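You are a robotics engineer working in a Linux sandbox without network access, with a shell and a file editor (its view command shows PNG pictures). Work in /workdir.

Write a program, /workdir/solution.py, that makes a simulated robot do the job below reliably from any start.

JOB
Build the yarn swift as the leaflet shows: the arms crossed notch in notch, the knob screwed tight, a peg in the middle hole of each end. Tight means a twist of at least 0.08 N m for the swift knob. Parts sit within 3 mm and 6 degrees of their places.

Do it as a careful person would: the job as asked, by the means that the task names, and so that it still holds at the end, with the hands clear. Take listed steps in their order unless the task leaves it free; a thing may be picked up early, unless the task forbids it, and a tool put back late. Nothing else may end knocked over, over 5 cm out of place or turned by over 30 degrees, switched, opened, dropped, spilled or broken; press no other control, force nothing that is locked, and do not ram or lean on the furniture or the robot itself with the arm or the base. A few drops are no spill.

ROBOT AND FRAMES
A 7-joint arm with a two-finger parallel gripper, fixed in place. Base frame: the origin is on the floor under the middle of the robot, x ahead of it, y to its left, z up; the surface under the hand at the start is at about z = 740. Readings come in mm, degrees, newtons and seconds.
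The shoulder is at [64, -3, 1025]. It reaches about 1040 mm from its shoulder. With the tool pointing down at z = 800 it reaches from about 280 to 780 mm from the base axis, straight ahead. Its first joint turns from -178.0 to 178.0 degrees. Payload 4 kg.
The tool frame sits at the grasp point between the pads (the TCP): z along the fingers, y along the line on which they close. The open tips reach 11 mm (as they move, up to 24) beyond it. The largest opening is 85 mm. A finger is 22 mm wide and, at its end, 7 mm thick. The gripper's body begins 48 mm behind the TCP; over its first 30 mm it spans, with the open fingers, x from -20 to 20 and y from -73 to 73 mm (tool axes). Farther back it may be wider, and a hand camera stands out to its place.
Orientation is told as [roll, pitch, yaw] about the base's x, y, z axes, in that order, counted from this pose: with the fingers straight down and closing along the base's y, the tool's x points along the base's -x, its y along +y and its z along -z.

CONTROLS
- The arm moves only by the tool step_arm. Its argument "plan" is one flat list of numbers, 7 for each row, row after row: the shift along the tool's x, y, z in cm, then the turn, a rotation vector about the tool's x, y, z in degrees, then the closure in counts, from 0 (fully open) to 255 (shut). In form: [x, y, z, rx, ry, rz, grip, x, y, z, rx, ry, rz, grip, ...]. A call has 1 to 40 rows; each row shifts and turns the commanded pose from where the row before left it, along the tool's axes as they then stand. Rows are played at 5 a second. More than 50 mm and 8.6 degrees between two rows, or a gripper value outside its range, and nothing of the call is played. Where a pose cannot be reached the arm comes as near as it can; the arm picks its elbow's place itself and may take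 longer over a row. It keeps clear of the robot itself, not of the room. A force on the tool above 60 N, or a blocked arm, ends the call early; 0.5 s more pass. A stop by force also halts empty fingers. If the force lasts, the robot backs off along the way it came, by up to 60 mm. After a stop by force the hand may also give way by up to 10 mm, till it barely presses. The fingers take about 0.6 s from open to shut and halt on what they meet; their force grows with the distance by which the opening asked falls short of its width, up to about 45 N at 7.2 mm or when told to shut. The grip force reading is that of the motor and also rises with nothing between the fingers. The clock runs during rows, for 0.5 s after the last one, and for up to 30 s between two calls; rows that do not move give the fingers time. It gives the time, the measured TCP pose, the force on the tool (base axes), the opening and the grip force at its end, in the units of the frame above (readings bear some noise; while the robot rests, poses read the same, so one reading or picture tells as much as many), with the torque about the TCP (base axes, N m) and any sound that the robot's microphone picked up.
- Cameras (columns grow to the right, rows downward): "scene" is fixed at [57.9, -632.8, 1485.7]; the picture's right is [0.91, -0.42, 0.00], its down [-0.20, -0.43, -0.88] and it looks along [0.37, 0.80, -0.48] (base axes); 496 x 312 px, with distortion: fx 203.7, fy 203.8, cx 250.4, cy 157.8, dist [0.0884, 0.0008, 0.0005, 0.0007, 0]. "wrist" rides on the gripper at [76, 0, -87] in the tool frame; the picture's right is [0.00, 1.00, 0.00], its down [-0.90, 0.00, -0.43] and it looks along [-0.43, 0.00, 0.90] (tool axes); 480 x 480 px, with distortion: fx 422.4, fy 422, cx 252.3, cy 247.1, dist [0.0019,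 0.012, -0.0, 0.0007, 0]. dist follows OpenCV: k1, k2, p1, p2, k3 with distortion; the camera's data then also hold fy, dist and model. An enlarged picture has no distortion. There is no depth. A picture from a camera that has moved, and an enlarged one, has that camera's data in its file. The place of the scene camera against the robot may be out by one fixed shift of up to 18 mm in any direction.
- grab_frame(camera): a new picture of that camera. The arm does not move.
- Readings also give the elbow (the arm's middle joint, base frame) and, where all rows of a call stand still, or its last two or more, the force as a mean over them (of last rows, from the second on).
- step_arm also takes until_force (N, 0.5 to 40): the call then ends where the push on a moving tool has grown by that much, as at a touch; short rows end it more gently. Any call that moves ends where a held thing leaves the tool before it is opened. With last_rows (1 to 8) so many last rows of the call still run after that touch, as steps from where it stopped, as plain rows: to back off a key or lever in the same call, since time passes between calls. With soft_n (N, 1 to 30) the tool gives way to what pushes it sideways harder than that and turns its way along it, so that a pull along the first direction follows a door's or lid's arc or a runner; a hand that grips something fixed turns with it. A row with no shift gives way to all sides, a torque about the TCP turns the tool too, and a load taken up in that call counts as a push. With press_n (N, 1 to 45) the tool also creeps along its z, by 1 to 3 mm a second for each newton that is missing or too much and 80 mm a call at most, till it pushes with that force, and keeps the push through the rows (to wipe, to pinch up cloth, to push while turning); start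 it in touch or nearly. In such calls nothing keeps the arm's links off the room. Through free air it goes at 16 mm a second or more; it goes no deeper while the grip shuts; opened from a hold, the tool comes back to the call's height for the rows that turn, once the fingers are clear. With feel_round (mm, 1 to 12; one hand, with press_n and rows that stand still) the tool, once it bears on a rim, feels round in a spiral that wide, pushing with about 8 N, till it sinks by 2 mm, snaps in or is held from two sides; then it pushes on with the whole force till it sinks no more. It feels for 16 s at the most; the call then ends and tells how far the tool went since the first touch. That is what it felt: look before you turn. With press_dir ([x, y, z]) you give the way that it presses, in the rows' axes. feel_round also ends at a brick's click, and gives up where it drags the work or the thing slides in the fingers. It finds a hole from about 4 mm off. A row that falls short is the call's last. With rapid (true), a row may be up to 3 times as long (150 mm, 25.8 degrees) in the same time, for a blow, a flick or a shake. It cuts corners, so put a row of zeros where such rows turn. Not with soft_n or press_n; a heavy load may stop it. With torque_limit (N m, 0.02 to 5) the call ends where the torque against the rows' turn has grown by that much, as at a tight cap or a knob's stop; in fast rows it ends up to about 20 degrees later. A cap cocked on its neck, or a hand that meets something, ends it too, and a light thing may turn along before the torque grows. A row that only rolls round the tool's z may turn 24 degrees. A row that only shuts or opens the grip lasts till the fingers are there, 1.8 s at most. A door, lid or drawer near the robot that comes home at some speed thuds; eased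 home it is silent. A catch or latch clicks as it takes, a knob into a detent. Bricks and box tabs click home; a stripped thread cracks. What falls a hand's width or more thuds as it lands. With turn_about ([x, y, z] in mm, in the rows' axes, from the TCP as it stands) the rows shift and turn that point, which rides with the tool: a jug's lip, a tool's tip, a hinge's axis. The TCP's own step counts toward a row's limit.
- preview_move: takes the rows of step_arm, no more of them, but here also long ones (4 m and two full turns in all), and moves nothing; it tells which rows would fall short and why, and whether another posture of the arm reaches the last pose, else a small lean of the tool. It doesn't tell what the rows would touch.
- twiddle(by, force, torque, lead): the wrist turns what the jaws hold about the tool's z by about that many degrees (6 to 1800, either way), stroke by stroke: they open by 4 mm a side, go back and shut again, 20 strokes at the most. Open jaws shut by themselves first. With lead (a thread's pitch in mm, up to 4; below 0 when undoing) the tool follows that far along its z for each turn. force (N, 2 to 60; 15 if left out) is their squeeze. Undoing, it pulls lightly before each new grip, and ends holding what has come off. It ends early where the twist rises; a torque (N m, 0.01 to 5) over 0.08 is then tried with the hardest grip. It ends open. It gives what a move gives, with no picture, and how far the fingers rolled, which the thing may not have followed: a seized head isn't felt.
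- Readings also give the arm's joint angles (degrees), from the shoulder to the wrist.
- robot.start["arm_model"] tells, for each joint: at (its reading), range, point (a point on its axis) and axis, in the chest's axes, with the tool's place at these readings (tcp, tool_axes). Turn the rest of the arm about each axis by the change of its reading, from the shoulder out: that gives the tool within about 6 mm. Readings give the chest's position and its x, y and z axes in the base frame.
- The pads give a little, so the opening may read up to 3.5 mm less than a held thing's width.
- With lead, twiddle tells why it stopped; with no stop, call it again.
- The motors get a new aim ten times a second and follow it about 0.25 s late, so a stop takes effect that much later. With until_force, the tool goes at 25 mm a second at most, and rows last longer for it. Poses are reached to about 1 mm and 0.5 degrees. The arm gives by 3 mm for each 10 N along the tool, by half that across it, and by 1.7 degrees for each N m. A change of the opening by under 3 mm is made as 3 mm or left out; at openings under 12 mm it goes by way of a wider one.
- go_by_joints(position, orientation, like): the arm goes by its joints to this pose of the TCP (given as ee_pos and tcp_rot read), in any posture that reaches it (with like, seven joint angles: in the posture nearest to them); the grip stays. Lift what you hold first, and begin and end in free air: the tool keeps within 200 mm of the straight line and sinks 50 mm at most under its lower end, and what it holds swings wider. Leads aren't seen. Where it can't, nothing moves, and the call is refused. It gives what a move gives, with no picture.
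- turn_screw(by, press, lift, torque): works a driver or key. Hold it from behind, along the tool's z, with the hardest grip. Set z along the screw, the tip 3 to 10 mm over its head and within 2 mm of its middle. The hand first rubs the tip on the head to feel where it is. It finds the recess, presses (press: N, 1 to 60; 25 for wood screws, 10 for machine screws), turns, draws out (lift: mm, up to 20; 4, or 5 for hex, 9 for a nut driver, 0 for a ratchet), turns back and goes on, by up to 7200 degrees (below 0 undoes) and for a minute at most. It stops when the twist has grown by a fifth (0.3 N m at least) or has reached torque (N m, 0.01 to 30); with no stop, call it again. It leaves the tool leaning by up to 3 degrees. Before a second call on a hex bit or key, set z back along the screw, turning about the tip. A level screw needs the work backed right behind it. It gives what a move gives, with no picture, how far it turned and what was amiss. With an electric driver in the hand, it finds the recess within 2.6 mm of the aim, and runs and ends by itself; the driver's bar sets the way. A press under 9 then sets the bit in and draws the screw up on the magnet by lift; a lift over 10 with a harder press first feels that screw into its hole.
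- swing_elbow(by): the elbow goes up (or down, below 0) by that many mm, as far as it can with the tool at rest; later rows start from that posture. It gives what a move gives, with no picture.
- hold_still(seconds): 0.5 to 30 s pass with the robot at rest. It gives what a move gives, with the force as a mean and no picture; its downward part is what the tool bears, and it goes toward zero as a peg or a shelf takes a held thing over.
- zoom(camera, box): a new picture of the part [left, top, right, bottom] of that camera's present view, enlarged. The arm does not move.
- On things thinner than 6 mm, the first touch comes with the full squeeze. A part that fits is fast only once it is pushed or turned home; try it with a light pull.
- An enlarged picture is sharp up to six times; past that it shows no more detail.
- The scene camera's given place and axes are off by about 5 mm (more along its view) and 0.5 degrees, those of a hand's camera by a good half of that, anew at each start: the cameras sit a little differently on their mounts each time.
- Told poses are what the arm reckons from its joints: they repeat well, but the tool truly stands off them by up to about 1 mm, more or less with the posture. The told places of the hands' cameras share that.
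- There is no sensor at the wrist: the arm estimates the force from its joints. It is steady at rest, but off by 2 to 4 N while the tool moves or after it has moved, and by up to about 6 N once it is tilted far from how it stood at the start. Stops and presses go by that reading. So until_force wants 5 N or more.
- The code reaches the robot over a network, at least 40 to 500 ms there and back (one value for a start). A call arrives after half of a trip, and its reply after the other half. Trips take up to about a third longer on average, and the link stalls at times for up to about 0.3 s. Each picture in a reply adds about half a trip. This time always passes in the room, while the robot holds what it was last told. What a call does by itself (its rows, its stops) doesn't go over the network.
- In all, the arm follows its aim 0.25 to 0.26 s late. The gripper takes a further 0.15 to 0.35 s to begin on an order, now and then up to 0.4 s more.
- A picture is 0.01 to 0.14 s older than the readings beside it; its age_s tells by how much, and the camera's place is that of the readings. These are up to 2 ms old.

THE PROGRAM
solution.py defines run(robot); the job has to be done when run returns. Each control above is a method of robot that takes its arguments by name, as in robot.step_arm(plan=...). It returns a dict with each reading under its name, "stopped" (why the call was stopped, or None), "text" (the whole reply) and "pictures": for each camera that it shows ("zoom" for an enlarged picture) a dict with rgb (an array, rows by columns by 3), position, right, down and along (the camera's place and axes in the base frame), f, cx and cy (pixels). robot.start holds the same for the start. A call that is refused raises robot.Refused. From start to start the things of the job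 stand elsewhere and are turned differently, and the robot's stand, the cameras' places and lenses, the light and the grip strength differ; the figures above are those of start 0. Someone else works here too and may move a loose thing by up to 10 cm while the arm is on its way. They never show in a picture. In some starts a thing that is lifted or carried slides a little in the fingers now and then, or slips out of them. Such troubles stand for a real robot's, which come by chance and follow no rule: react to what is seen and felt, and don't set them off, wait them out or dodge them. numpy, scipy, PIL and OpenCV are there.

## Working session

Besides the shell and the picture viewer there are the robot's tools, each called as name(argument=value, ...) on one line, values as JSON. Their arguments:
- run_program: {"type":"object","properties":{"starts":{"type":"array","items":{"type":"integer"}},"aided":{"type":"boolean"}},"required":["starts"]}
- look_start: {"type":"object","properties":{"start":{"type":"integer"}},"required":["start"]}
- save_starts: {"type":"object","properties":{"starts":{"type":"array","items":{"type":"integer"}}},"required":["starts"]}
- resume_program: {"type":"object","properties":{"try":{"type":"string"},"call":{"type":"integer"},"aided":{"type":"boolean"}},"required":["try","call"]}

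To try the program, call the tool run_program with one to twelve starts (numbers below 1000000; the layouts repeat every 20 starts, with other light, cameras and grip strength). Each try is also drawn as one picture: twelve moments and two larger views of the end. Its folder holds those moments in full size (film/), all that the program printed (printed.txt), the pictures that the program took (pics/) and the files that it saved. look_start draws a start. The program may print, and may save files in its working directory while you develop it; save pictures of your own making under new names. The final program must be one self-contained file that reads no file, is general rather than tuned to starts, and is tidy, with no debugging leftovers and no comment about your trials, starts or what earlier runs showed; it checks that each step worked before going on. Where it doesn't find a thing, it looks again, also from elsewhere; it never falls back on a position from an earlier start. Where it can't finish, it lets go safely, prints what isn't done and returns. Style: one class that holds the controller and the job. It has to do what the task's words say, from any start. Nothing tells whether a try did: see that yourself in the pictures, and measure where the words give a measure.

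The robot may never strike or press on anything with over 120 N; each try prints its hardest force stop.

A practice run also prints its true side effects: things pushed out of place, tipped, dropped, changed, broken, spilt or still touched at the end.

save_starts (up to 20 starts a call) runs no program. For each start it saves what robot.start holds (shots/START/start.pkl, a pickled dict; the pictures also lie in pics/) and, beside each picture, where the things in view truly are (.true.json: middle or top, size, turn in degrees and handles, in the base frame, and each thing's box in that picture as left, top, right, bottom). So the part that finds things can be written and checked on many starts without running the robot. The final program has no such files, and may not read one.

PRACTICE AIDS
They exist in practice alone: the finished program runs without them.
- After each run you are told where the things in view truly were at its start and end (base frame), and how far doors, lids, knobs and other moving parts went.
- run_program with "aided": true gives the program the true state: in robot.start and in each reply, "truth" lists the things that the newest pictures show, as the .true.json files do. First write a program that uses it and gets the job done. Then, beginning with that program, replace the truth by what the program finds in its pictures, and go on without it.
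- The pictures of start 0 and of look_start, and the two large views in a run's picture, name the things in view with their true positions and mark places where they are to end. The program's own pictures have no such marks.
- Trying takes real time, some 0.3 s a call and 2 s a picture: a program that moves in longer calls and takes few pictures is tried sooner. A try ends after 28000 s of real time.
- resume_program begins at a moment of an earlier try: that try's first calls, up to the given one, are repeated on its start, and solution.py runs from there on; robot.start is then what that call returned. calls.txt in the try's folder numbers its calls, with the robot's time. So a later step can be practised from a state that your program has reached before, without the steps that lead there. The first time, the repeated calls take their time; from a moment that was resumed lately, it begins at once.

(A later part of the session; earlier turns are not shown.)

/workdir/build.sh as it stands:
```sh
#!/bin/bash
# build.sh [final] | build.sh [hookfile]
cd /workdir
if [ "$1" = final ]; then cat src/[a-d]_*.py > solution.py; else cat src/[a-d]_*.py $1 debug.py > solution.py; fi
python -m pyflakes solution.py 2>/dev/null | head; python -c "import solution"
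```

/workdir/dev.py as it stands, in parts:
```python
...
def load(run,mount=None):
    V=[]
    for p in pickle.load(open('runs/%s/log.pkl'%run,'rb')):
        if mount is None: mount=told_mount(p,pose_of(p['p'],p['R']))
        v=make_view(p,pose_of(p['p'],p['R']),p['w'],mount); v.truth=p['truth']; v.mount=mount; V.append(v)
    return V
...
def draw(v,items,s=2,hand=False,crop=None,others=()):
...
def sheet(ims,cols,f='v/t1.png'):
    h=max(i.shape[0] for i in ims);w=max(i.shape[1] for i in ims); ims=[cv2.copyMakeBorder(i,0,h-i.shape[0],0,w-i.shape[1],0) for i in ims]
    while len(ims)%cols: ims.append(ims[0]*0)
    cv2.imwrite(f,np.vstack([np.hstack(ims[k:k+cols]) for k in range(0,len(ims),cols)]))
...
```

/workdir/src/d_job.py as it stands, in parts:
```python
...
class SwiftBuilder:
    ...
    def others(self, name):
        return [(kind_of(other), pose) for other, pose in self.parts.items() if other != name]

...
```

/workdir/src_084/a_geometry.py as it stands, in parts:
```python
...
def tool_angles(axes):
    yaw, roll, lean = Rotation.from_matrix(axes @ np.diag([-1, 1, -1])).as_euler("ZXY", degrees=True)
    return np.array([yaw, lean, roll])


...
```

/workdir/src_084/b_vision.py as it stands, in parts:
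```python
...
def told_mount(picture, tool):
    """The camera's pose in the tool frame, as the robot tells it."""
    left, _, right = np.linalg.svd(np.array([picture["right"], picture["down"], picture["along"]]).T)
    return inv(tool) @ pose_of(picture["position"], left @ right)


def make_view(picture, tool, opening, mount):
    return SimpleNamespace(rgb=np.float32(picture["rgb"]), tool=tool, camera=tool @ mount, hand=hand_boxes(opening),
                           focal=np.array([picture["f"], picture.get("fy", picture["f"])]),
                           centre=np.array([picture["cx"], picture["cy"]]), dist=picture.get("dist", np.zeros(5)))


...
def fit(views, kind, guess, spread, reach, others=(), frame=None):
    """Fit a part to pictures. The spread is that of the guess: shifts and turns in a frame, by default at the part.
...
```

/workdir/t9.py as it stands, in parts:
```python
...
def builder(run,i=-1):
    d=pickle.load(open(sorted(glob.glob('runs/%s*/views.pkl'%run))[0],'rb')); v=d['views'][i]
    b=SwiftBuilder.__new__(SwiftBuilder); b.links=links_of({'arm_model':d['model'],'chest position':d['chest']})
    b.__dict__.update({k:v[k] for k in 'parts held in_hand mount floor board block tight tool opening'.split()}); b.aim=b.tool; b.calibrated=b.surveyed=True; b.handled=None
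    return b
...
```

run_program(starts=[435,421,422,423,424,425,426,427,428,429,430,431], aided=false)

```text
start 435: the program ran to its end; ended at 681 s after 408 calls; force stops 0; side effects: none; picture: runs/085_start435/film.png
truly, at the start (base frame, mm): swift arm middle [360.0, 162.0, 758.0], turned -45.0 degrees; swift arm middle [400.0, 202.0, 758.0], turned -45.0 degrees; swift peg middle [261.0, 410.0, 802.0], turned -45.0 degrees; swift peg middle [218.0, 452.0, 802.0], turned -45.0 degrees; swift peg middle [310.0, 459.0, 802.0], turned -45.0 degrees; swift peg middle [268.0, 501.0, 802.0], turned -45.0 degrees; swift knob middle [684.0, 52.0, 762.0], turned 111.0 degrees; swift foot middle [480.0, 282.0, 785.0], turned -45.0 degrees; yarn swift project board middle [455.0, 258.0, 752.0], turned -45.0 degrees
truly, at the end (base frame, mm): swift arm middle [480.0, 283.0, 798.0], turned -45.0 degrees; swift arm middle [480.0, 283.0, 798.0], turned 44.0 degrees; swift peg middle [373.0, 178.0, 845.0], turned 134.0 degrees; swift peg middle [586.0, 176.0, 845.0], turned 29.0 degrees; swift peg middle [587.0, 388.0, 845.0], turned -167.0 degrees; swift peg middle [375.0, 389.0, 845.0], turned -59.0 degrees; swift knob middle [480.0, 282.0, 822.0], turned 175.0 degrees; swift foot middle [480.0, 282.0, 785.0], turned -45.0 degrees; yarn swift project board middle [455.0, 258.0, 752.0], turned -45.0 degrees; yarn swift leaflet middle [690.0, 530.0, 873.0], turned -42.0 degrees
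The swift is built.

start 421: the program ran to its end; ended at 691 s after 371 calls; force stops 0; side effects: none; picture: runs/085_start421/film.png
truly, at the start (base frame, mm): swift arm middle [395.0, 197.0, 758.0], turned -45.0 degrees; swift arm middle [436.0, 238.0, 758.0], turned -45.0 degrees; swift peg middle [296.0, 445.0, 802.0], turned -45.0 degrees; swift peg middle [254.0, 487.0, 802.0], turned -45.0 degrees; swift peg middle [346.0, 494.0, 802.0], turned -45.0 degrees; swift peg middle [303.0, 537.0, 802.0], turned -45.0 degrees; swift knob middle [620.0, 90.0, 762.0], turned 150.0 degrees; swift foot middle [515.0, 317.0, 785.0], turned -45.0 degrees; yarn swift project board middle [491.0, 293.0, 752.0], turned -45.0 degrees
truly, at the end (base frame, mm): swift arm middle [515.0, 318.0, 798.0], turned -45.0 degrees; swift arm middle [516.0, 318.0, 798.0], turned 44.0 degrees; swift peg middle [409.0, 213.0, 845.0], turned -166.0 degrees; swift peg middle [410.0, 424.0, 845.0], turned -77.0 degrees; swift peg middle [623.0, 423.0, 845.0], turned -77.0 degrees; swift peg middle [621.0, 211.0, 845.0], turned -59.0 degrees; swift knob middle [516.0, 317.0, 822.0], turned -160.0 degrees; swift foot middle [516.0, 317.0, 785.0], turned -45.0 degrees; yarn swift project board middle [491.0, 293.0, 752.0], turned -45.0 degrees; yarn swift leaflet middle [714.0, 533.0, 873.0], turned -43.0 degrees
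Trying again, as the upper arm slipped out of the fingers.
The swift is built.

start 422: the program ran to its end; ended at 959 s after 497 calls; force stops 0; side effects: none; picture: runs/085_start422/film.png
truly, at the start (base frame, mm): swift arm middle [395.0, 268.0, 758.0], turned -45.0 degrees; swift arm middle [435.0, 308.0, 758.0], turned -45.0 degrees; swift peg middle [296.0, 516.0, 802.0], turned -45.0 degrees; swift peg middle [254.0, 558.0, 802.0], turned -45.0 degrees; swift peg middle [346.0, 565.0, 802.0], turned -45.0 degrees; swift peg middle [303.0, 608.0, 802.0], turned -45.0 degrees; swift knob middle [693.0, 290.0, 762.0], turned 170.0 degrees; swift foot middle [515.0, 388.0, 785.0], turned -45.0 degrees; yarn swift project board middle [491.0, 364.0, 752.0], turned -45.0 degrees
truly, at the end (base frame, mm): swift arm middle [516.0, 389.0, 798.0], turned -45.0 degrees; swift arm middle [515.0, 389.0, 798.0], turned 45.0 degrees; swift peg middle [409.0, 495.0, 845.0], turned 101.0 degrees; swift peg middle [622.0, 282.0, 845.0], turned -86.0 degrees; swift peg middle [622.0, 495.0, 845.0], turned -77.0 degrees; swift peg middle [409.0, 283.0, 845.0], turned 14.0 degrees; swift knob middle [516.0, 389.0, 822.0], turned -149.0 degrees; swift foot middle [516.0, 389.0, 785.0], turned -45.0 degrees; yarn swift project board middle [491.0, 364.0, 752.0], turned -45.0 degrees
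Trying again, as the lower arm slipped out of the fingers.
Trying again, as the first peg slipped out of the fingers.
The swift is built.

start 423: the program ran to its end; ended at 908 s after 397 calls; force stops 0; side effects: none; picture: runs/085_start423/film.png
truly, at the start (base frame, mm): swift arm middle [395.0, 339.0, 758.0], turned -45.0 degrees; swift arm middle [436.0, 379.0, 758.0], turned -45.0 degrees; swift peg middle [296.0, 586.0, 802.0], turned -45.0 degrees; swift peg middle [254.0, 629.0, 802.0], turned -45.0 degrees; swift peg middle [346.0, 636.0, 802.0], turned -45.0 degrees; swift peg middle [303.0, 678.0, 802.0], turned -45.0 degrees; swift knob middle [634.0, 314.0, 762.0], turned -101.0 degrees
truly, at the end (base frame, mm): swift arm middle [516.0, 460.0, 798.0], turned 136.0 degrees; swift arm middle [516.0, 460.0, 798.0], turned -136.0 degrees; swift peg middle [408.0, 356.0, 845.0], turned -168.0 degrees; swift peg middle [623.0, 355.0, 845.0], turned -75.0 degrees; swift peg middle [625.0, 563.0, 845.0], turned -78.0 degrees; swift peg middle [408.0, 565.0, 845.0], turned -77.0 degrees; swift knob middle [516.0, 459.0, 822.0], turned -55.0 degrees; yarn swift project board middle [491.0, 434.0, 752.0], turned -45.0 degrees; swift foot middle [516.0, 459.0, 785.0], turned -45.0 degrees
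The swift is built.

start 424: the program ran to its end; ended at 695 s after 424 calls; force stops 0; side effects: none; picture: runs/085_start424/film.png
truly, at the start (base frame, mm): swift arm middle [431.0, 162.0, 758.0], turned -45.0 degrees; swift arm middle [471.0, 202.0, 758.0], turned -45.0 degrees; swift peg middle [331.0, 410.0, 802.0], turned -45.0 degrees; swift peg middle [289.0, 452.0, 802.0], turned -45.0 degrees; swift peg middle [381.0, 459.0, 802.0], turned -45.0 degrees; swift peg middle [339.0, 501.0, 802.0], turned -45.0 degrees; swift knob middle [737.0, 205.0, 762.0], turned -4.0 degrees; yarn swift project board middle [526.0, 258.0, 752.0], turned -45.0 degrees
truly, at the end (base frame, mm): swift arm middle [551.0, 283.0, 798.0], turned -45.0 degrees; swift arm middle [551.0, 283.0, 798.0], turned 45.0 degrees; swift peg middle [445.0, 177.0, 845.0], turned 119.0 degrees; swift peg middle [444.0, 388.0, 845.0], turned -58.0 degrees; swift peg middle [656.0, 390.0, 845.0], turned -76.0 degrees; swift peg middle [658.0, 177.0, 845.0], turned -58.0 degrees; swift knob middle [551.0, 283.0, 822.0], turned 40.0 degrees; swift foot middle [551.0, 283.0, 785.0], turned -45.0 degrees; yarn swift project board middle [526.0, 258.0, 752.0], turned -45.0 degrees
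The swift is built.

start 425: the program ran to its end; ended at 744 s after 403 calls; force stops 0; side effects: none; picture: runs/085_start425/film.png
truly, at the start (base frame, mm): swift arm middle [466.0, 268.0, 758.0], turned -45.0 degrees; swift arm middle [506.0, 309.0, 758.0], turned -45.0 degrees; swift peg middle [367.0, 516.0, 802.0], turned -45.0 degrees; swift peg middle [324.0, 558.0, 802.0], turned -45.0 degrees; swift peg middle [416.0, 565.0, 802.0], turned -45.0 degrees; swift peg middle [374.0, 608.0, 802.0], turned -45.0 degrees; swift knob middle [797.0, 313.0, 762.0], turned 57.0 degrees
truly, at the end (base frame, mm): swift arm middle [586.0, 389.0, 798.0], turned -45.0 degrees; swift arm middle [587.0, 389.0, 798.0], turned 45.0 degrees; swift peg middle [481.0, 282.0, 845.0], turned -167.0 degrees; swift peg middle [480.0, 495.0, 845.0], turned -59.0 degrees; swift peg middle [692.0, 495.0, 845.0], turned -79.0 degrees; swift peg middle [693.0, 283.0, 845.0], turned -59.0 degrees; swift knob middle [586.0, 388.0, 822.0], turned 172.0 degrees; yarn swift project board middle [561.0, 364.0, 752.0], turned -45.0 degrees; swift foot middle [586.0, 388.0, 785.0], turned -45.0 degrees
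The swift is built.

start 426: the program ran to its end; ended at 822 s after 432 calls; force stops 0; side effects: none; picture: runs/085_start426/film.png
truly, at the start (base frame, mm): swift arm middle [395.0, 127.0, 758.0], turned -45.0 degrees; swift arm middle [436.0, 167.0, 758.0], turned -45.0 degrees; swift peg middle [296.0, 374.0, 802.0], turned -45.0 degrees; swift peg middle [254.0, 417.0, 802.0], turned -45.0 degrees; swift peg middle [346.0, 424.0, 802.0], turned -45.0 degrees; swift peg middle [303.0, 466.0, 802.0], turned -45.0 degrees; swift knob middle [612.0, 13.0, 762.0], turned 180.0 degrees; swift foot middle [515.0, 247.0, 785.0], turned -45.0 degrees; yarn swift project board middle [491.0, 222.0, 752.0], turned -45.0 degrees; yarn swift leaflet middle [744.0, 458.0, 873.0], turned -40.0 degrees
truly, at the end (base frame, mm): swift arm middle [516.0, 247.0, 798.0], turned -45.0 degrees; swift arm middle [516.0, 247.0, 798.0], turned 45.0 degrees; swift peg middle [410.0, 141.0, 845.0], turned 139.0 degrees; swift peg middle [410.0, 353.0, 845.0], turned -162.0 degrees; swift peg middle [623.0, 353.0, 845.0], turned -167.0 degrees; swift peg middle [622.0, 140.0, 845.0], turned -60.0 degrees; swift knob middle [516.0, 247.0, 822.0], turned -132.0 degrees; swift foot middle [516.0, 247.0, 785.0], turned -45.0 degrees; yarn swift project board middle [491.0, 222.0, 752.0], turned -45.0 degrees; yarn swift leaflet middle [744.0, 458.0, 873.0], turned -40.0 degrees
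Trying again, as the third peg slipped out of the fingers.
The swift is built.

start 427: the program ran to its end; ended at 877 s after 445 calls; force stops 1, the hardest at 60 N; side effects: none; picture: runs/085_start427/film.png
truly, at the start (base frame, mm): swift arm middle [513.0, 116.0, 758.0], turned -43.0 degrees; swift arm middle [542.0, 202.0, 758.0], turned -45.0 degrees; swift peg middle [402.0, 410.0, 802.0], turned -45.0 degrees; swift peg middle [360.0, 452.0, 802.0], turned -45.0 degrees; swift peg middle [452.0, 459.0, 802.0], turned -45.0 degrees; swift peg middle [409.0, 502.0, 802.0], turned -45.0 degrees; swift knob middle [751.0, 61.0, 762.0], turned 90.0 degrees
truly, at the end (base frame, mm): swift arm middle [622.0, 283.0, 798.0], turned -45.0 degrees; swift arm middle [622.0, 282.0, 798.0], turned 45.0 degrees; swift peg middle [516.0, 176.0, 845.0], turned -166.0 degrees; swift peg middle [516.0, 389.0, 845.0], turned -59.0 degrees; swift peg middle [728.0, 389.0, 845.0], turned -76.0 degrees; swift peg middle [728.0, 176.0, 845.0], turned -59.0 degrees; swift knob middle [622.0, 283.0, 822.0], turned 148.0 degrees; yarn swift project board middle [597.0, 258.0, 752.0], turned -45.0 degrees; swift foot middle [622.0, 283.0, 785.0], turned -45.0 degrees
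Trying again, as the lower arm does not show in the fingers as it should.
The swift is built.

start 428: the program ran to its end; ended at 642 s after 369 calls; force stops 0; side effects: none; picture: runs/085_start428/film.png
truly, at the start (base frame, mm): swift arm middle [360.0, 233.0, 758.0], turned -45.0 degrees; swift arm middle [400.0, 273.0, 758.0], turned -45.0 degrees; swift peg middle [261.0, 480.0, 802.0], turned -45.0 degrees; swift peg middle [218.0, 523.0, 802.0], turned -45.0 degrees; swift peg middle [310.0, 530.0, 802.0], turned -45.0 degrees; swift peg middle [268.0, 572.0, 802.0], turned -45.0 degrees; swift knob middle [661.0, 263.0, 762.0], turned 129.0 degrees; yarn swift project board middle [455.0, 328.0, 752.0], turned -45.0 degrees; swift foot middle [480.0, 353.0, 785.0], turned -45.0 degrees
truly, at the end (base frame, mm): swift arm middle [480.0, 353.0, 798.0], turned -46.0 degrees; swift arm middle [480.0, 354.0, 798.0], turned 45.0 degrees; swift peg middle [374.0, 249.0, 845.0], turned -173.0 degrees; swift peg middle [586.0, 246.0, 845.0], turned -77.0 degrees; swift peg middle [587.0, 459.0, 845.0], turned -78.0 degrees; swift peg middle [376.0, 460.0, 845.0], turned -82.0 degrees; swift knob middle [480.0, 353.0, 822.0], turned 173.0 degrees; swift foot middle [480.0, 353.0, 785.0], turned -45.0 degrees; yarn swift project board middle [455.0, 328.0, 752.0], turned -45.0 degrees
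The swift is built.

start 429: the program ran to its end; ended at 707 s after 408 calls; force stops 0; side effects: none; picture: runs/085_start429/film.png
truly, at the start (base frame, mm): swift arm middle [431.0, 233.0, 758.0], turned -45.0 degrees; swift arm middle [471.0, 273.0, 758.0], turned -45.0 degrees; swift peg middle [331.0, 480.0, 802.0], turned -45.0 degrees; swift peg middle [289.0, 523.0, 802.0], turned -45.0 degrees; swift peg middle [381.0, 530.0, 802.0], turned -45.0 degrees; swift peg middle [338.0, 572.0, 802.0], turned -45.0 degrees; swift knob middle [754.0, 193.0, 762.0], turned -80.0 degrees
truly, at the end (base frame, mm): swift arm middle [551.0, 353.0, 798.0], turned -45.0 degrees; swift arm middle [551.0, 353.0, 798.0], turned 45.0 degrees; swift peg middle [445.0, 247.0, 845.0], turned 12.0 degrees; swift peg middle [656.0, 247.0, 845.0], turned -60.0 degrees; swift peg middle [658.0, 459.0, 845.0], turned -76.0 degrees; swift peg middle [446.0, 460.0, 845.0], turned -59.0 degrees; swift knob middle [551.0, 353.0, 822.0], turned -21.0 degrees; swift foot middle [551.0, 353.0, 785.0], turned -45.0 degrees; yarn swift project board middle [526.0, 328.0, 752.0], turned -45.0 degrees
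The swift is built.

start 430: the program ran to its end; ended at 737 s after 383 calls; force stops 0; side effects: none; picture: runs/085_start430/film.png
truly, at the start (base frame, mm): swift arm middle [395.0, 127.0, 758.0], turned -45.0 degrees; swift arm middle [436.0, 167.0, 758.0], turned -45.0 degrees; swift peg middle [296.0, 374.0, 802.0], turned -45.0 degrees; swift peg middle [254.0, 416.0, 802.0], turned -45.0 degrees; swift peg middle [346.0, 424.0, 802.0], turned -45.0 degrees; swift peg middle [303.0, 466.0, 802.0], turned -45.0 degrees; swift knob middle [646.0, 65.0, 762.0], turned -87.0 degrees; swift foot middle [515.0, 247.0, 785.0], turned -45.0 degrees; yarn swift project board middle [491.0, 222.0, 752.0], turned -45.0 degrees
truly, at the end (base frame, mm): swift arm middle [516.0, 247.0, 798.0], turned -45.0 degrees; swift arm middle [516.0, 247.0, 798.0], turned 44.0 degrees; swift peg middle [408.0, 142.0, 845.0], turned -74.0 degrees; swift peg middle [621.0, 140.0, 845.0], turned -164.0 degrees; swift peg middle [624.0, 351.0, 845.0], turned -167.0 degrees; swift peg middle [410.0, 354.0, 845.0], turned -60.0 degrees; swift knob middle [516.0, 247.0, 822.0], turned -13.0 degrees; swift foot middle [516.0, 247.0, 785.0], turned -45.0 degrees; yarn swift project board middle [491.0, 222.0, 752.0], turned -45.0 degrees; yarn swift leaflet middle [641.0, 518.0, 873.0], turned -36.0 degrees
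The swift is built.

start 431: the program ran to its end; ended at 777 s after 414 calls; force stops 0; side effects: none; picture: runs/085_start431/film.png
truly, at the start (base frame, mm): swift arm middle [466.0, 197.0, 758.0], turned -45.0 degrees; swift arm middle [506.0, 238.0, 758.0], turned -45.0 degrees; swift peg middle [367.0, 445.0, 802.0], turned -45.0 degrees; swift peg middle [324.0, 487.0, 802.0], turned -45.0 degrees; swift peg middle [416.0, 494.0, 802.0], turned -45.0 degrees; swift peg middle [374.0, 537.0, 802.0], turned -45.0 degrees; swift knob middle [726.0, 93.0, 762.0], turned 144.0 degrees; yarn swift project board middle [561.0, 293.0, 752.0], turned -45.0 degrees; swift foot middle [586.0, 318.0, 785.0], turned -45.0 degrees
truly, at the end (base frame, mm): swift arm middle [586.0, 318.0, 798.0], turned -45.0 degrees; swift arm middle [586.0, 318.0, 798.0], turned 46.0 degrees; swift peg middle [481.0, 210.0, 845.0], turned 163.0 degrees; swift peg middle [692.0, 212.0, 845.0], turned -59.0 degrees; swift peg middle [691.0, 425.0, 845.0], turned -76.0 degrees; swift peg middle [479.0, 423.0, 845.0], turned -59.0 degrees; swift knob middle [586.0, 318.0, 822.0], turned -171.0 degrees; yarn swift project board middle [561.0, 293.0, 752.0], turned -45.0 degrees; swift foot middle [586.0, 318.0, 785.0], turned -45.0 degrees
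Trying again, as the upper arm slipped out of the fingers.
Trying again, as the first peg slipped out of the fingers.
The swift is built.
```

```bash
cd /workdir; d=runs/085_start427; ls $d; ls $d/pics | head -80 | tr '\n' ' '; sed -n 1,110p $d/calls.txt | tr '\n' ';' | cut -c1-3500; cat t24.py
```

```text
calls.txt
film
film.png
pics
printed.txt
solution.py
000_scene.json 000_scene.png 000_wrist.json 000_wrist.png 005_wrist.json 005_wrist.png 008_wrist.json 008_wrist.png 010_wrist.json 010_wrist.png 013_wrist.json 013_wrist.png 015_wrist.json 015_wrist.png 019_wrist.json 019_wrist.png 022_wrist.json 022_wrist.png 025_wrist.json 025_wrist.png 027_wrist.json 027_wrist.png 030_wrist.json 030_wrist.png 033_wrist.json 033_wrist.png 035_wrist.json 035_wrist.png 038_wrist.json 038_wrist.png 041_wrist.json 041_wrist.png 043_zoom.json 043_zoom.png 046_zoom.json 046_zoom.png 050_wrist.json 050_wrist.png 052_wrist.json 052_wrist.png 058_wrist.json 058_wrist.png 061_wrist.json 061_wrist.png 070_wrist.json 070_wrist.png 073_wrist.json 073_wrist.png 075_wrist.json 075_wrist.png 078_wrist.json 078_wrist.png 081_wrist.json 081_wrist.png 083_wrist.json 083_wrist.png 087_wrist.json 087_wrist.png 089_wrist.json 089_wrist.png 096_wrist.json 096_wrist.png 099_wrist.json 099_wrist.png 112_wrist.json 112_wrist.png 115_wrist.json 115_wrist.png 117_wrist.json 117_wrist.png 123_wrist.json 123_wrist.png 125_wrist.json 125_wrist.png 138_wrist.json 138_wrist.png 141_wrist.json 141_wrist.png 143_wrist.json 143_wrist.png 1 1.2 s step_arm;2 8.0 s go_by_joints;3 10.8 s step_arm;4 11.1 s grab_frame;5 14.6 s step_arm;6 14.9 s grab_frame;7 18.8 s step_arm;8 19.1 s grab_frame;9 24.7 s step_arm;10 25.0 s grab_frame;11 29.4 s step_arm;12 29.7 s grab_frame;13 35.6 s step_arm;14 35.9 s grab_frame;15 40.6 s step_arm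;16 40.9 s grab_frame;17 46.0 s step_arm;18 46.3 s grab_frame;19 50.9 s step_arm;20 51.2 s grab_frame;21 55.8 s step_arm;22 56.1 s grab_frame;23 71.4 s step_arm;24 71.7 s grab_frame;25 75.0 s step_arm;26 75.3 s grab_frame;27 79.5 s step_arm;28 79.8 s grab_frame;29 86.0 s step_arm;30 86.4 s grab_frame;31 90.7 s step_arm;32 91.0 s zoom;33 94.6 s step_arm;34 95.0 s zoom;35 98.0 s step_arm;36 103.5 s step_arm;37 103.9 s grab_frame;38 107.8 s step_arm;39 108.1 s grab_frame;40 109.6 s step_arm;41 110.8 s step_arm;42 112.7 s step_arm;43 115.1 s step_arm;44 115.4 s grab_frame;45 119.5 s step_arm;46 119.8 s grab_frame;47 124.0 s step_arm;48 125.5 s step_arm;49 128.8 s step_arm;50 132.1 s go_by_joints;51 134.1 s step_arm;52 137.0 s step_arm;53 137.3 s grab_frame;54 140.5 s step_arm;55 140.8 s grab_frame;56 145.0 s step_arm;57 145.3 s grab_frame;58 149.4 s step_arm;59 149.7 s grab_frame;60 160.9 s step_arm;61 161.2 s grab_frame;62 164.2 s step_arm;63 164.6 s grab_frame;64 170.2 s step_arm;65 174.4 s step_arm;66 174.8 s grab_frame;67 178.7 s step_arm;68 179.0 s grab_frame;69 180.5 s step_arm;70 181.7 s step_arm;71 183.4 s step_arm;72 185.3 s step_arm;73 187.5 s step_arm;74 187.8 s grab_frame;75 192.2 s step_arm;76 192.6 s grab_frame;77 195.4 s step_arm;78 196.8 s step_arm;79 198.1 s step_arm;80 199.3 s step_arm;81 200.9 s step_arm;82 204.6 s step_arm;83 208.2 s step_arm;84 209.2 s step_arm;85 210.8 s step_arm;86 212.0 s step_arm;87 213.8 s step_arm;88 214.1 s grab_frame;89 217.5 s step_arm;90 217.8 s grab_frame;91 221.8 s step_arm;92 222.1 s grab_frame;93 223.6 s step_arm;94 224.8 s step_arm;95 227.0 s step_arm;96 229.2 s step_arm;97 229.5 s grab_frame;98 237.4 s step_arm;99 237.7 s grab_frame;100 240.8 s step_arm;101 242.2 s step_arm;102 243.4 s step_arm;103 244.7 s step_arm;104 249.6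 s step_arm;105 252.0 s step_arm;106 253.0 s step_arm;107 254.6 s step_arm;108 256.0 s step_arm;109 257.8 s step_arm;110 258.2 s grab_frame;
from dev import *
ims=[]
for a in sys.argv[1:]:
    run,t=a.split(':'); V=loadv(run); k=next((i for i,v in enumerate(V) if v.clock>=float(t)),len(V)-1)
    im=show(V[k],s=0.9); cv2.putText(im,'%s %.0f'%(run[-3:],V[k].clock),(5,20),0,0.6,(255,0,0),2); ims.append(im)
sheet(ims,4)
```

View /workdir/runs/085_start427/film.png

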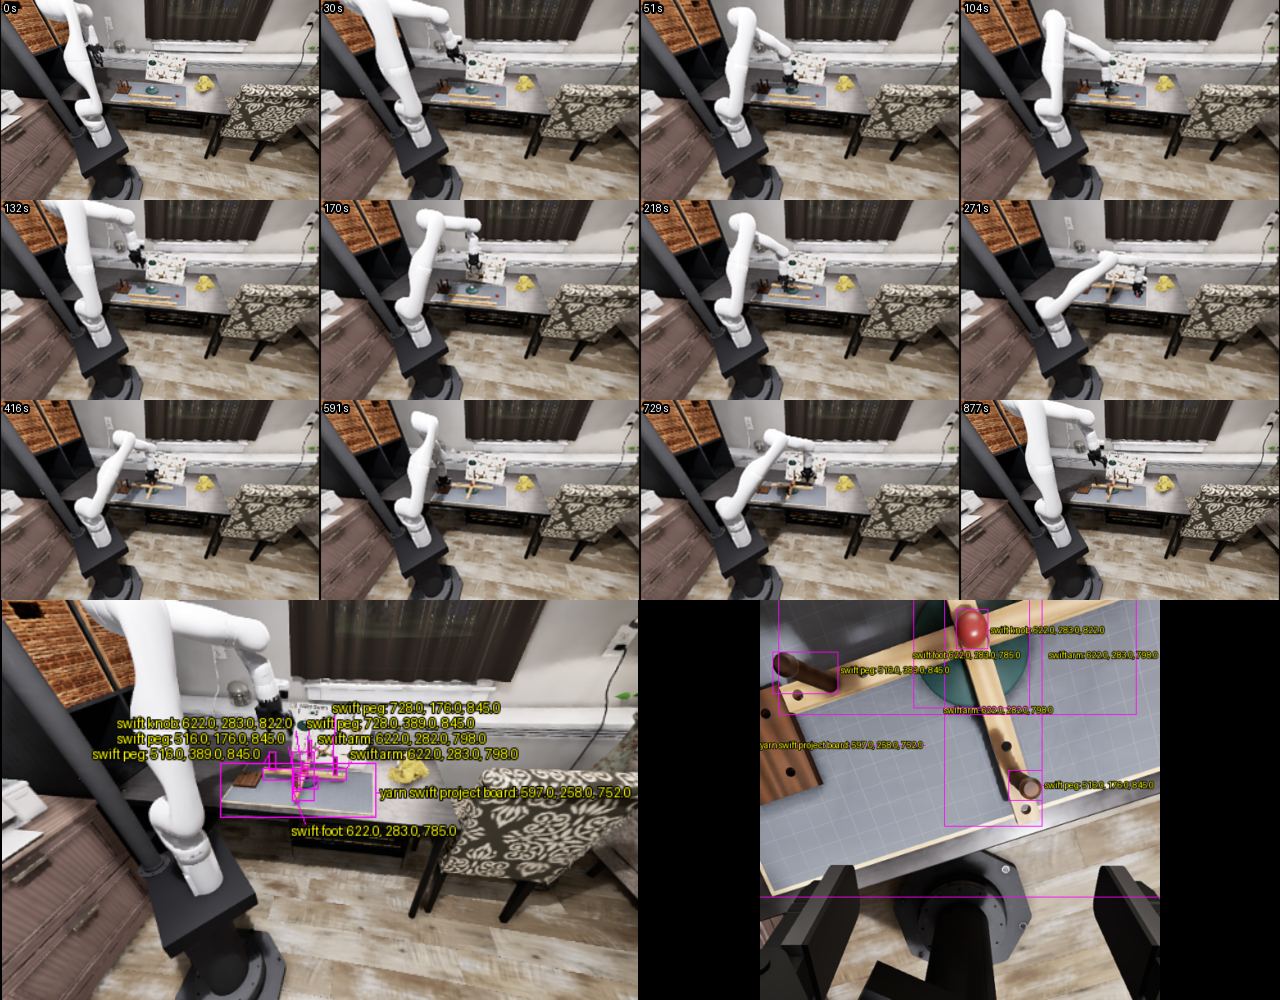

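```bash
cd /workdir; cat > t32.py <<'EOF'
import sys, cv2, numpy as np, glob, os
d = glob.glob('runs/%s*' % sys.argv[1])[0]
fs = sorted(glob.glob(d + '/pics/*.png'), key=lambda f: int(os.path.basename(f).split('_')[0]))
a, b = int(sys.argv[2]), int(sys.argv[3])
ims = []
for f in fs:
    n = int(os.path.basename(f).split('_')[0])
    if a <= n <= b and 'scene' not in f:
        im = cv2.resize(cv2.imread(f), (400, 400)); cv2.putText(im, os.path.basename(f), (5, 20), 0, 0.6, (255, 0, 0), 2); ims.append(im)
while len(ims) % 4: ims.append(np.zeros_like(ims[0]))
cv2.imwrite('v/t1.png', np.vstack([np.hstack(ims[i:i + 4]) for i in range(0, len(ims), 4)]))
EOF
python t32.py 085_start427 50 83; cat runs/085_start427/printed.txt; for n in 050 052 058 061; do python -c "
import json;d=json.load(open('runs/085_start427/pics/${n}_wrist.json'));print(d['position'],d['along'])"; done
```

```text
Trying again, as the lower arm does not show in the fingers as it should.
The swift is built.
[547.4, 87.1, 932.1] [-0.3171, 0.2891, -0.9033]
[547.1, 86.9, 868.4] [-0.3171, 0.2888, -0.9033]
[545.7, 85.2, 888.0] [-0.323, 0.2808, -0.9037]
[559.3, 85.8, 897.9] [-0.3142, 0.293, -0.903]
```

View /workdir/v/t1.png

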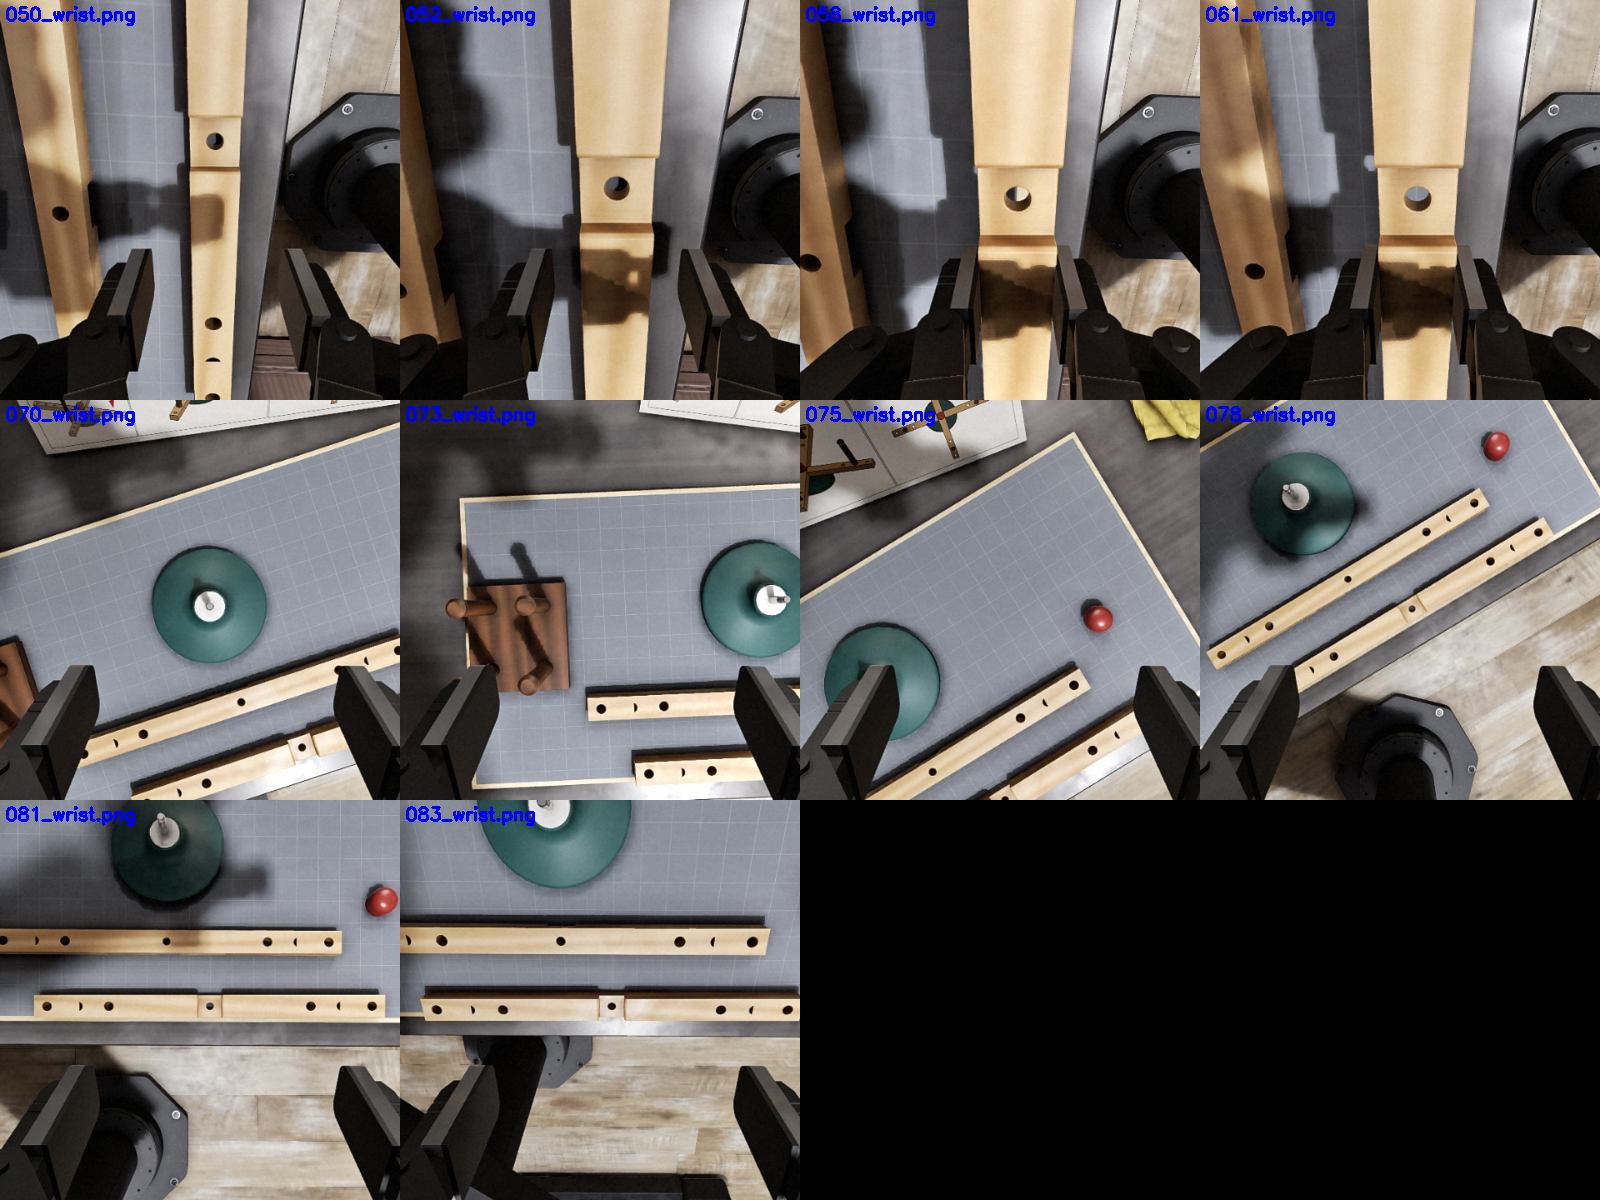

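```bash
cd /workdir; cat h_none.py; echo "LIMIT = 235" > h_short.py; ./build.sh h_short.py; tail -12 debug.py
```

```text
LIMIT = 2600
            import base64
            S = _pk.loads(base64.b64decode(STATE)); st = robot.start
            st['arm_model'] = S.pop('model'); st['chest position'] = S.pop('chest')
            st["pictures"] = {**robot.grab_frame(camera="wrist")["pictures"], **robot.grab_frame(camera="scene")["pictures"]}
            b = SwiftBuilder(robot); b.__dict__.update(S); b.surveyed = b.calibrated = True
            b.asked = 0 if b.held else b.opening; b.note(st)
        else: b = SwiftBuilder(robot)
        if 'HOOK' in globals() and HOOK(b): return
        b.run()
    except Exception: _log(_tb.format_exc()); print('CRASH')
    finally:
        _pk.dump(dict(views=_views, model=robot.start['arm_model'], chest=robot.start['chest position']), open('views.pkl', 'wb')); _log('cpu', _tm.process_time())
```

run_program(starts=[427], aided=true)

```text
start 427: the program ran to its end; ended at 238 s after 104 calls; force stops 0; side effects: swift knob is still touched; picture: runs/086_start427/film.png
truly, at the start (base frame, mm): swift arm middle [513.0, 116.0, 758.0], turned -43.0 degrees; swift arm middle [542.0, 202.0, 758.0], turned -45.0 degrees; swift peg middle [402.0, 410.0, 802.0], turned -45.0 degrees; swift peg middle [360.0, 452.0, 802.0], turned -45.0 degrees; swift peg middle [452.0, 459.0, 802.0], turned -45.0 degrees; swift peg middle [409.0, 502.0, 802.0], turned -45.0 degrees; swift knob middle [751.0, 61.0, 762.0], turned 90.0 degrees
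truly, at the end (base frame, mm): swift arm middle [622.0, 283.0, 798.0], turned -45.0 degrees; swift arm middle [622.0, 283.0, 798.0], turned 46.0 degrees; swift peg middle [402.0, 410.0, 802.0], turned -45.0 degrees; swift peg middle [360.0, 452.0, 802.0], turned -45.0 degrees; swift peg middle [452.0, 459.0, 802.0], turned -45.0 degrees; swift peg middle [409.0, 502.0, 802.0], turned -45.0 degrees; swift knob middle [622.0, 283.0, 828.0], turned -129.0 degrees; swift foot middle [622.0, 283.0, 785.0], turned -45.0 degrees; yarn swift project board middle [597.0, 258.0, 752.0], turned -45.0 degrees; yarn swift leaflet middle [893.0, 416.0, 873.0], turned -55.0 degrees
CRASH
```

```bash
cd /workdir; cp final_085.py solution.py; awk '$1+0>=55 && $1+0<=140' runs/086_start427/log.txt | grep -v rough | cut -c1-190 | head -70
```

```text
  56.3    LOOK 9 <591.5 153.7 923.0|121.2 0.2 0.0> 
  56.3    refit foot . . 8 .
  56.3      = True sc 0.89 n 585 [621.22 282.47 749.14] ax [ 0.  -0.  57.3] h -0.0 err [0.2 0.5 0.1] tilt 0 yaw -45.0
  56.3    refit lower arm . . 8 .
  56.3      = True sc 0.35 n 151 [541.56 202.32 758.14] ax [  0.   -0.  -57.3] h 135.2 err [-0.4  0.3  0.1] tilt 180 yaw -45.0
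  56.3    refit upper arm . . 8 .
  56.3      = True sc 0.30 n 156 [513.56 115.99 758.14] ax [-0.   0.  57.3] h 137.6 err [ 0.6 -0.   0.1] tilt 0 yaw -43.0
  56.3    refit foot . . 5 .
  56.3      = True sc 0.89 n 584 [621.16 282.68 749.42] ax [ 0.  -0.  57.3] h -0.0 err [0.2 0.7 0.4] tilt 0 yaw -45.0
  56.3    refit lower arm . . 5 .
  56.3      = True sc 0.35 n 151 [541.54 202.31 758.41] ax [  0.   -0.  -57.3] h 135.3 err [-0.5  0.3  0.4] tilt 180 yaw -45.0
  56.3    refit upper arm . . 5 .
  56.3      = True sc 0.35 n 111 [513.58 115.93 758.42] ax [-0.   0.  57.3] h 137.6 err [ 0.6 -0.1  0.4] tilt 0 yaw -43.0
  56.3    refit foot . . 5 .
  56.3      = True sc 0.89 n 584 [621.13 282.71 749.43] ax [ 0.  -0.  57.3] h -0.0 err [0.1 0.7 0.4] tilt 0 yaw -45.0
  56.3    refit lower arm . . 5 .
  56.3      = True sc 0.35 n 151 [541.54 202.31 758.42] ax [  0.   -0.  -57.3] h 135.3 err [-0.5  0.3  0.4] tilt 180 yaw -45.0
  56.3    refit upper arm . . 5 .
  56.3      = True sc 0.35 n 110 [513.61 115.91 758.43] ax [-0.   0.  57.3] h 137.7 err [ 0.6 -0.1  0.4] tilt 0 yaw -43.0
  56.3     mount [ 79.14  -3.02 -91.09] 749.427011662051
  56.3   find_pegs
  70.9    LOOK 10 <408.6 448.8 1093.7|-127.7 25.0 0.1> 
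  74.4    LOOK 11 <387.5 430.6 928.0|-126.8 25.0 0.1> 
  79.0    LOOK 12 <417.9 442.9 933.0|-57.3 15.2 -0.1> 
  79.0   find knob .
  85.8    LOOK 13 <772.0 99.0 1093.3|-172.2 25.0 0.0> 
  85.8    confirm knob .
  90.8     LOOK 14 <719.7 55.9 963.2|-174.8 25.0 0.0> 110
  94.7     LOOK 15 <657.6 -7.1 930.3|-145.1 50.2 -0.1> 110
  94.7     refit knob . . 3
  94.7       = True sc 0.91 n 120 [750.78  60.59 749.42] ax [-0.   0.  57.3] h 0.3 err [-0.2 -0.4  0.4] tilt 0 yaw 90.0
  94.7      = True sc 0.91 n 120 [750.78  60.59 749.42] ax [-0.   0.  57.3] h 0.3 err [-0.2 -0.4  0.4] tilt 0 yaw 90.0
  94.7  fit_arm lower arm
  94.7   take lower arm .
  94.7    grasp lower arm .
  94.7     plan lower arm .
  94.7       = .
 103.8     LOOK 16 <489.8 136.9 845.7|137.8 0.0 0.0> 
 103.8     refit lower arm . . 4 .
 103.8       = True sc 0.75 n 96 [513.55 116.34 758.46] ax [-0.    0.01 57.3 ] h 137.7 err [0.5 0.3 0.5] tilt 0 yaw -43.0
 103.8     feel_to <489.9 137.9 781.5|137.7 0.0 0.0>
 108.1       = True [-0.58 -0.38 -0.46  0.01  0.    0.11] F [0.1, 0.8, -0.4]
 108.1     LOOK 17 <489.3 137.5 781.0|137.8 0.0 0.0> 
 108.1     refit lower arm . . 4 .
 108.1       = True sc 0.77 n 48 [513.45 116.21 758.48] ax [ 0.01  0.01 57.3 ] h 137.7 err [0.4 0.2 0.5] tilt 0 yaw -43.0
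 108.1     settle <489.8 137.8 775.5|137.7 0.0 0.0> .
 111.2       = None [-0.19  0.24 -0.27  0.01 -0.01  0.13] F [0.2, 1.2, -0.2]
 113.3      = True
 113.3   lift
 113.3    feel_to <489.7 137.9 800.4|137.7 0.0 0.0>
 115.6      = True [ 0.1   0.03  0.24  0.01 -0.    0.08] F [0.5, 2.4, -4.1]
 115.6    LOOK 18 <489.8 137.9 800.6|137.8 0.0 0.0> 
 115.6    check_hold .
 115.6      in hand [32.06 -0.36 15.69] [  0.07  -0.1  -57.3 ] sc 0.82 w 26.0 err [0.8 0.6 0.9] tilt 1 yaw -42.0
 120.3   LOOK 19 <565.8 273.3 865.9|134.6 0.2 -0.2> 
 120.3   check_hold .
 120.3     in hand [32.05 -0.33 15.78] [  0.13  -0.21 -57.3 ] sc 0.88 w 26.0 err [-0.4 -0.3  0.2] tilt 1 yaw -45.0
 120.3   refit foot . . 3
 120.3     = True sc 0.84 n 147 [621.26 282.79 749.43] ax [ 0.  -0.  57.3] h -0.0 err [-0.7  0.8  0.4] tilt 0 yaw -45.0
 123.5   settle <598.3 305.3 848.1|134.9 0.1 -0.2> .
 129.0     = None [ 0.15  0.24 -0.03  0.02  0.03 -0.27] F [-0.3, 0.9, -0.8]
 129.0   feel_to <598.3 305.3 814.4|134.9 0.1 -0.2> 1.5 6
 134.7     = True [ 0.45  0.14 -0.13  0.02  0.03  0.33] F [-3.0, 1.8, -0.1]
 134.7   release
```

```bash
cd /workdir; cat t9.py | head -30; cat dev.py | head -50; cat runs/085_start427/pics/058_wrist.json; ls runs/086_start427/pics | sed -n 30,50p | tr '\n' ' '
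```

```text
import pickle,glob,sys,time
exec(open('src/a_geometry.py').read()+open('src/b_vision.py').read()+open('src/c_arm.py').read()+open('src/d_job.py').read())
np.set_printoptions(precision=1,suppress=True,linewidth=200)
def builder(run,i=-1):
    d=pickle.load(open(sorted(glob.glob('runs/%s*/views.pkl'%run))[0],'rb')); v=d['views'][i]
    b=SwiftBuilder.__new__(SwiftBuilder); b.links=links_of({'arm_model':d['model'],'chest position':d['chest']})
    b.__dict__.update({k:v[k] for k in 'parts held in_hand mount floor board block tight tool opening'.split()}); b.aim=b.tool; b.calibrated=b.surveyed=True; b.handled=None
    return b
if __name__=='__main__':
    for run in ('067_start22','067_start14','069_start101','069_start102'):
        b=builder(run); print(run,b.links.lengths,b.links.shoulder,place(inv(b.board),b.links.shoulder))
        for n in PEGS:
            if n in b.parts and tilt_of(b.parts[n])>10:
                p=inv(b.board)@b.parts[n]; print('  ',n,place(p,[[0,0,0],[0,0,104]]).ravel(),'r',norm((place(b.parts[n],Z*52)-b.links.shoulder)*FLAT).round())
import pickle,glob,sys,time
exec(open('src/a_geometry.py').read()+open('src/b_vision.py').read())
np.set_printoptions(precision=2,suppress=True,linewidth=200)
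X0=np.array([1.84,-0.1,-2.19,-0.41,0.06,0.27])
def load(run,mount=None):
    V=[]
    for p in pickle.load(open('runs/%s/log.pkl'%run,'rb')):
        if mount is None: mount=told_mount(p,pose_of(p['p'],p['R']))
        v=make_view(p,pose_of(p['p'],p['R']),p['w'],mount); v.truth=p['truth']; v.mount=mount; V.append(v)
    return V
def tpose(t):
    c=np.array(t['centre']); R=turn(Z*t['yaw'])
    if 'arm' in t['name']: return 'arm',pose_of(c,R@turn(X*180*(t['tilt']>90)))
    k=t['name'].split()[1]; return k,pose_of(c-Z*PROFILES[k][-1,1]/2,R)
def things(v): return [tpose(t) for t in v.truth if t['name'].startswith('swift')]
def draw(v,items,s=2,hand=False,crop=None,others=()):
    im=cv2.resize(np.uint8(v.rgb)[:,:,::-1],None,fx=s,fy=s,interpolation=cv2.INTER_CUBIC)
    for k,P in items:
        e=outline(k,place(inv(P),v.camera[:3,3])); pts=place(P,e[:,:3]); h=hidden(v,pts,others)
        for q,hh in zip(project(v,pts),h): cv2.circle(im,tuple(np.int32(np.round(((q+.5)*s-.5)*8))),8,(255,0,255) if hh else (0,255,0),-1,cv2.LINE_AA,3)
    if hand:
        for b in v.hand[:8]:
            q=project(v,place(v.tool,box_corners([b]))); cv2.polylines(im,[cv2.convexHull(np.int32(q*s))],True,(0,255,255),1)
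    if crop is not None:
        c=np.int32(project(v,crop[0])*s); r=crop[1]; im=cv2.copyMakeBorder(im,r,r,r,r,0)[c[1]:c[1]+2*r,c[0]:c[0]+2*r]
    return im
def sheet(ims,cols,f='v/t1.png'):
    h=max(i.shape[0] for i in ims);w=max(i.shape[1] for i in ims); ims=[cv2.copyMakeBorder(i,0,h-i.shape[0],0,w-i.shape[1],0) for i in ims]
    while len(ims)%cols: ims.append(ims[0]*0)
    cv2.imwrite(f,np.vstack([np.hstack(ims[k:k+cols]) for k in range(0,len(ims),cols)]))
def loadv(run,last=None):
    d=pickle.load(open(sorted(glob.glob('runs/%s*/views.pkl'%run))[0],'rb')); V=[]
    for p in d['views'][:last]:
        v=make_view(dict(p['picture'],rgb=np.zeros((4,4,3)) if p['picture']['rgb'] is None else cv2.imdecode(p['picture']['rgb'],1)),p['tool'],p['opening'],p['mount']); v.__dict__.update({k:p[k] for k in p if k not in('picture','tool')}); V.append(v)
    return V
def show(v,s=1.3,**k):
    items=[(kind_of(n),p) for n,p in v.parts.items()]
    im=draw(v,[],s=s)
    for n,(kk,P) in enumerate(items):
        e=outline(kk,place(inv(P),v.camera[:3,3])); pts=place(P,e[:,:3]); h=hidden(v,pts,items[:n]+items[n+1:])
        for q in project(v,pts)[~h]: cv2.circle(im,tuple(np.int32(np.round(((q+.5)*s-.5)*8))),7,(0,255,0),-1,cv2.LINE_AA,3)
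    return im
{"position": [545.7, 85.2, 888.0], "right": [-0.6778, -0.7351, 0.0139], "down": [-0.6605, 0.6171, 0.4279], "along": [-0.323, 0.2808, -0.9037], "f": 422.4, "cx": 252.3, "cy": 247.1, "fy": 422.0, "dist": [0.0019, 0.012, -0.0, 0.0007, 0], "model": "radial", "age_s": 0.05}037_wrist.png 040_wrist.json 040_wrist.png 042_zoom.json 042_zoom.png 045_zoom.json 045_zoom.png 050_wrist.json 050_wrist.png 052_wrist.json 052_wrist.png 058_wrist.json 058_wrist.png 061_wrist.json 061_wrist.png 074_wrist.json 074_wrist.png 077_wrist.json 077_wrist.png 079_wrist.json 079_wrist.png 
```

```bash
cd /workdir; cat > t33.py <<'EOF'
from t9 import *
import json
from dev import draw, sheet
np.set_printoptions(precision=2)
def pic(run,n):
    p=json.load(open('runs/%s/pics/%s.json'%(run,n))); p['rgb']=cv2.imread('runs/%s/pics/%s.png'%(run,n))[:,:,::-1]; return p
p0=pic('085_start427','000_wrist')
b=builder('086_start427',18)
d=pickle.load(open('runs/086_start427/views.pkl','rb')); v=d['views'][18]
tm=told_mount(v['picture'],v['tool'])
ims=[]
for run,n in (('086_start427','050_wrist'),('085_start427','050_wrist'),('086_start427','052_wrist'),('085_start427','052_wrist'),('086_start427','058_wrist'),('085_start427','058_wrist'),('085_start427','061_wrist')):
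    p=pic(run,n); tool=told_mount(p,np.eye(4))@inv(tm)
    view=make_view(p,tool,26 if n>'053' else 48,b.mount)
    guess=tool@b.in_hand if n>'053' else d['views'][17]['parts']['lower arm']
    f=fit([view],'arm',guess,(1.5,0.5,1.5,0.6,2,0.6),2.5,b.others('lower arm'),tool)
    print(run,n,tool[:3,3],tool_angles(tool[:3,:3]),'%.2f'%f.score,f.amount,(inv(tool)@f.pose)[:3,3],f.pose[:3,3])
    ims.append(draw(view,[('arm',f.pose)],s=0.85))
sheet(ims,4)
EOF
python t33.py
```

```text
086_start427 050_wrist [490.12 137.07 845.61] [137.78   0.07  -0.02] 0.97 100.5 [31.53 -0.74 86.8 ] [514.07 116.39 758.84]
085_start427 050_wrist [490.2  138.15 845.55] [137.5    0.04   0.  ] 0.97 100.5 [32.2  -0.12 86.71] [514.07 116.44 758.85]
086_start427 052_wrist [489.54 137.75 781.08] [137.79   0.09  -0.02] 0.96 53.0 [32.2  -0.44 22.5 ] [513.72 116.42 758.63]
085_start427 052_wrist [489.9  137.92 781.83] [137.5    0.05   0.02] 0.95 53.5 [32.08 -0.31 23.26] [513.78 116.46 758.6 ]
086_start427 058_wrist [489.8 137.9 800.6] [137.8   0.    0. ] 0.92 49.5 [32.06 -0.36 15.69] [513.79 116.64 784.91]
085_start427 058_wrist [488.   135.54 801.36] [137.33   0.12   0.73] 0.90 49.5 [31.44 -0.12 15.66] [511.1  114.15 785.77]
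085_start427 061_wrist [503.23 138.17 811.39] [135.46   0.02   0.67] 0.94 49.5 [31.6  -0.15 15.63] [525.74 115.97 795.77]
```

```bash
cd /workdir; cat > solution.py <<'EOF'
def run(robot):
    print({k: v for k, v in robot.start.items() if k in ("text",)})
EOF
```

```text
(no output)
```

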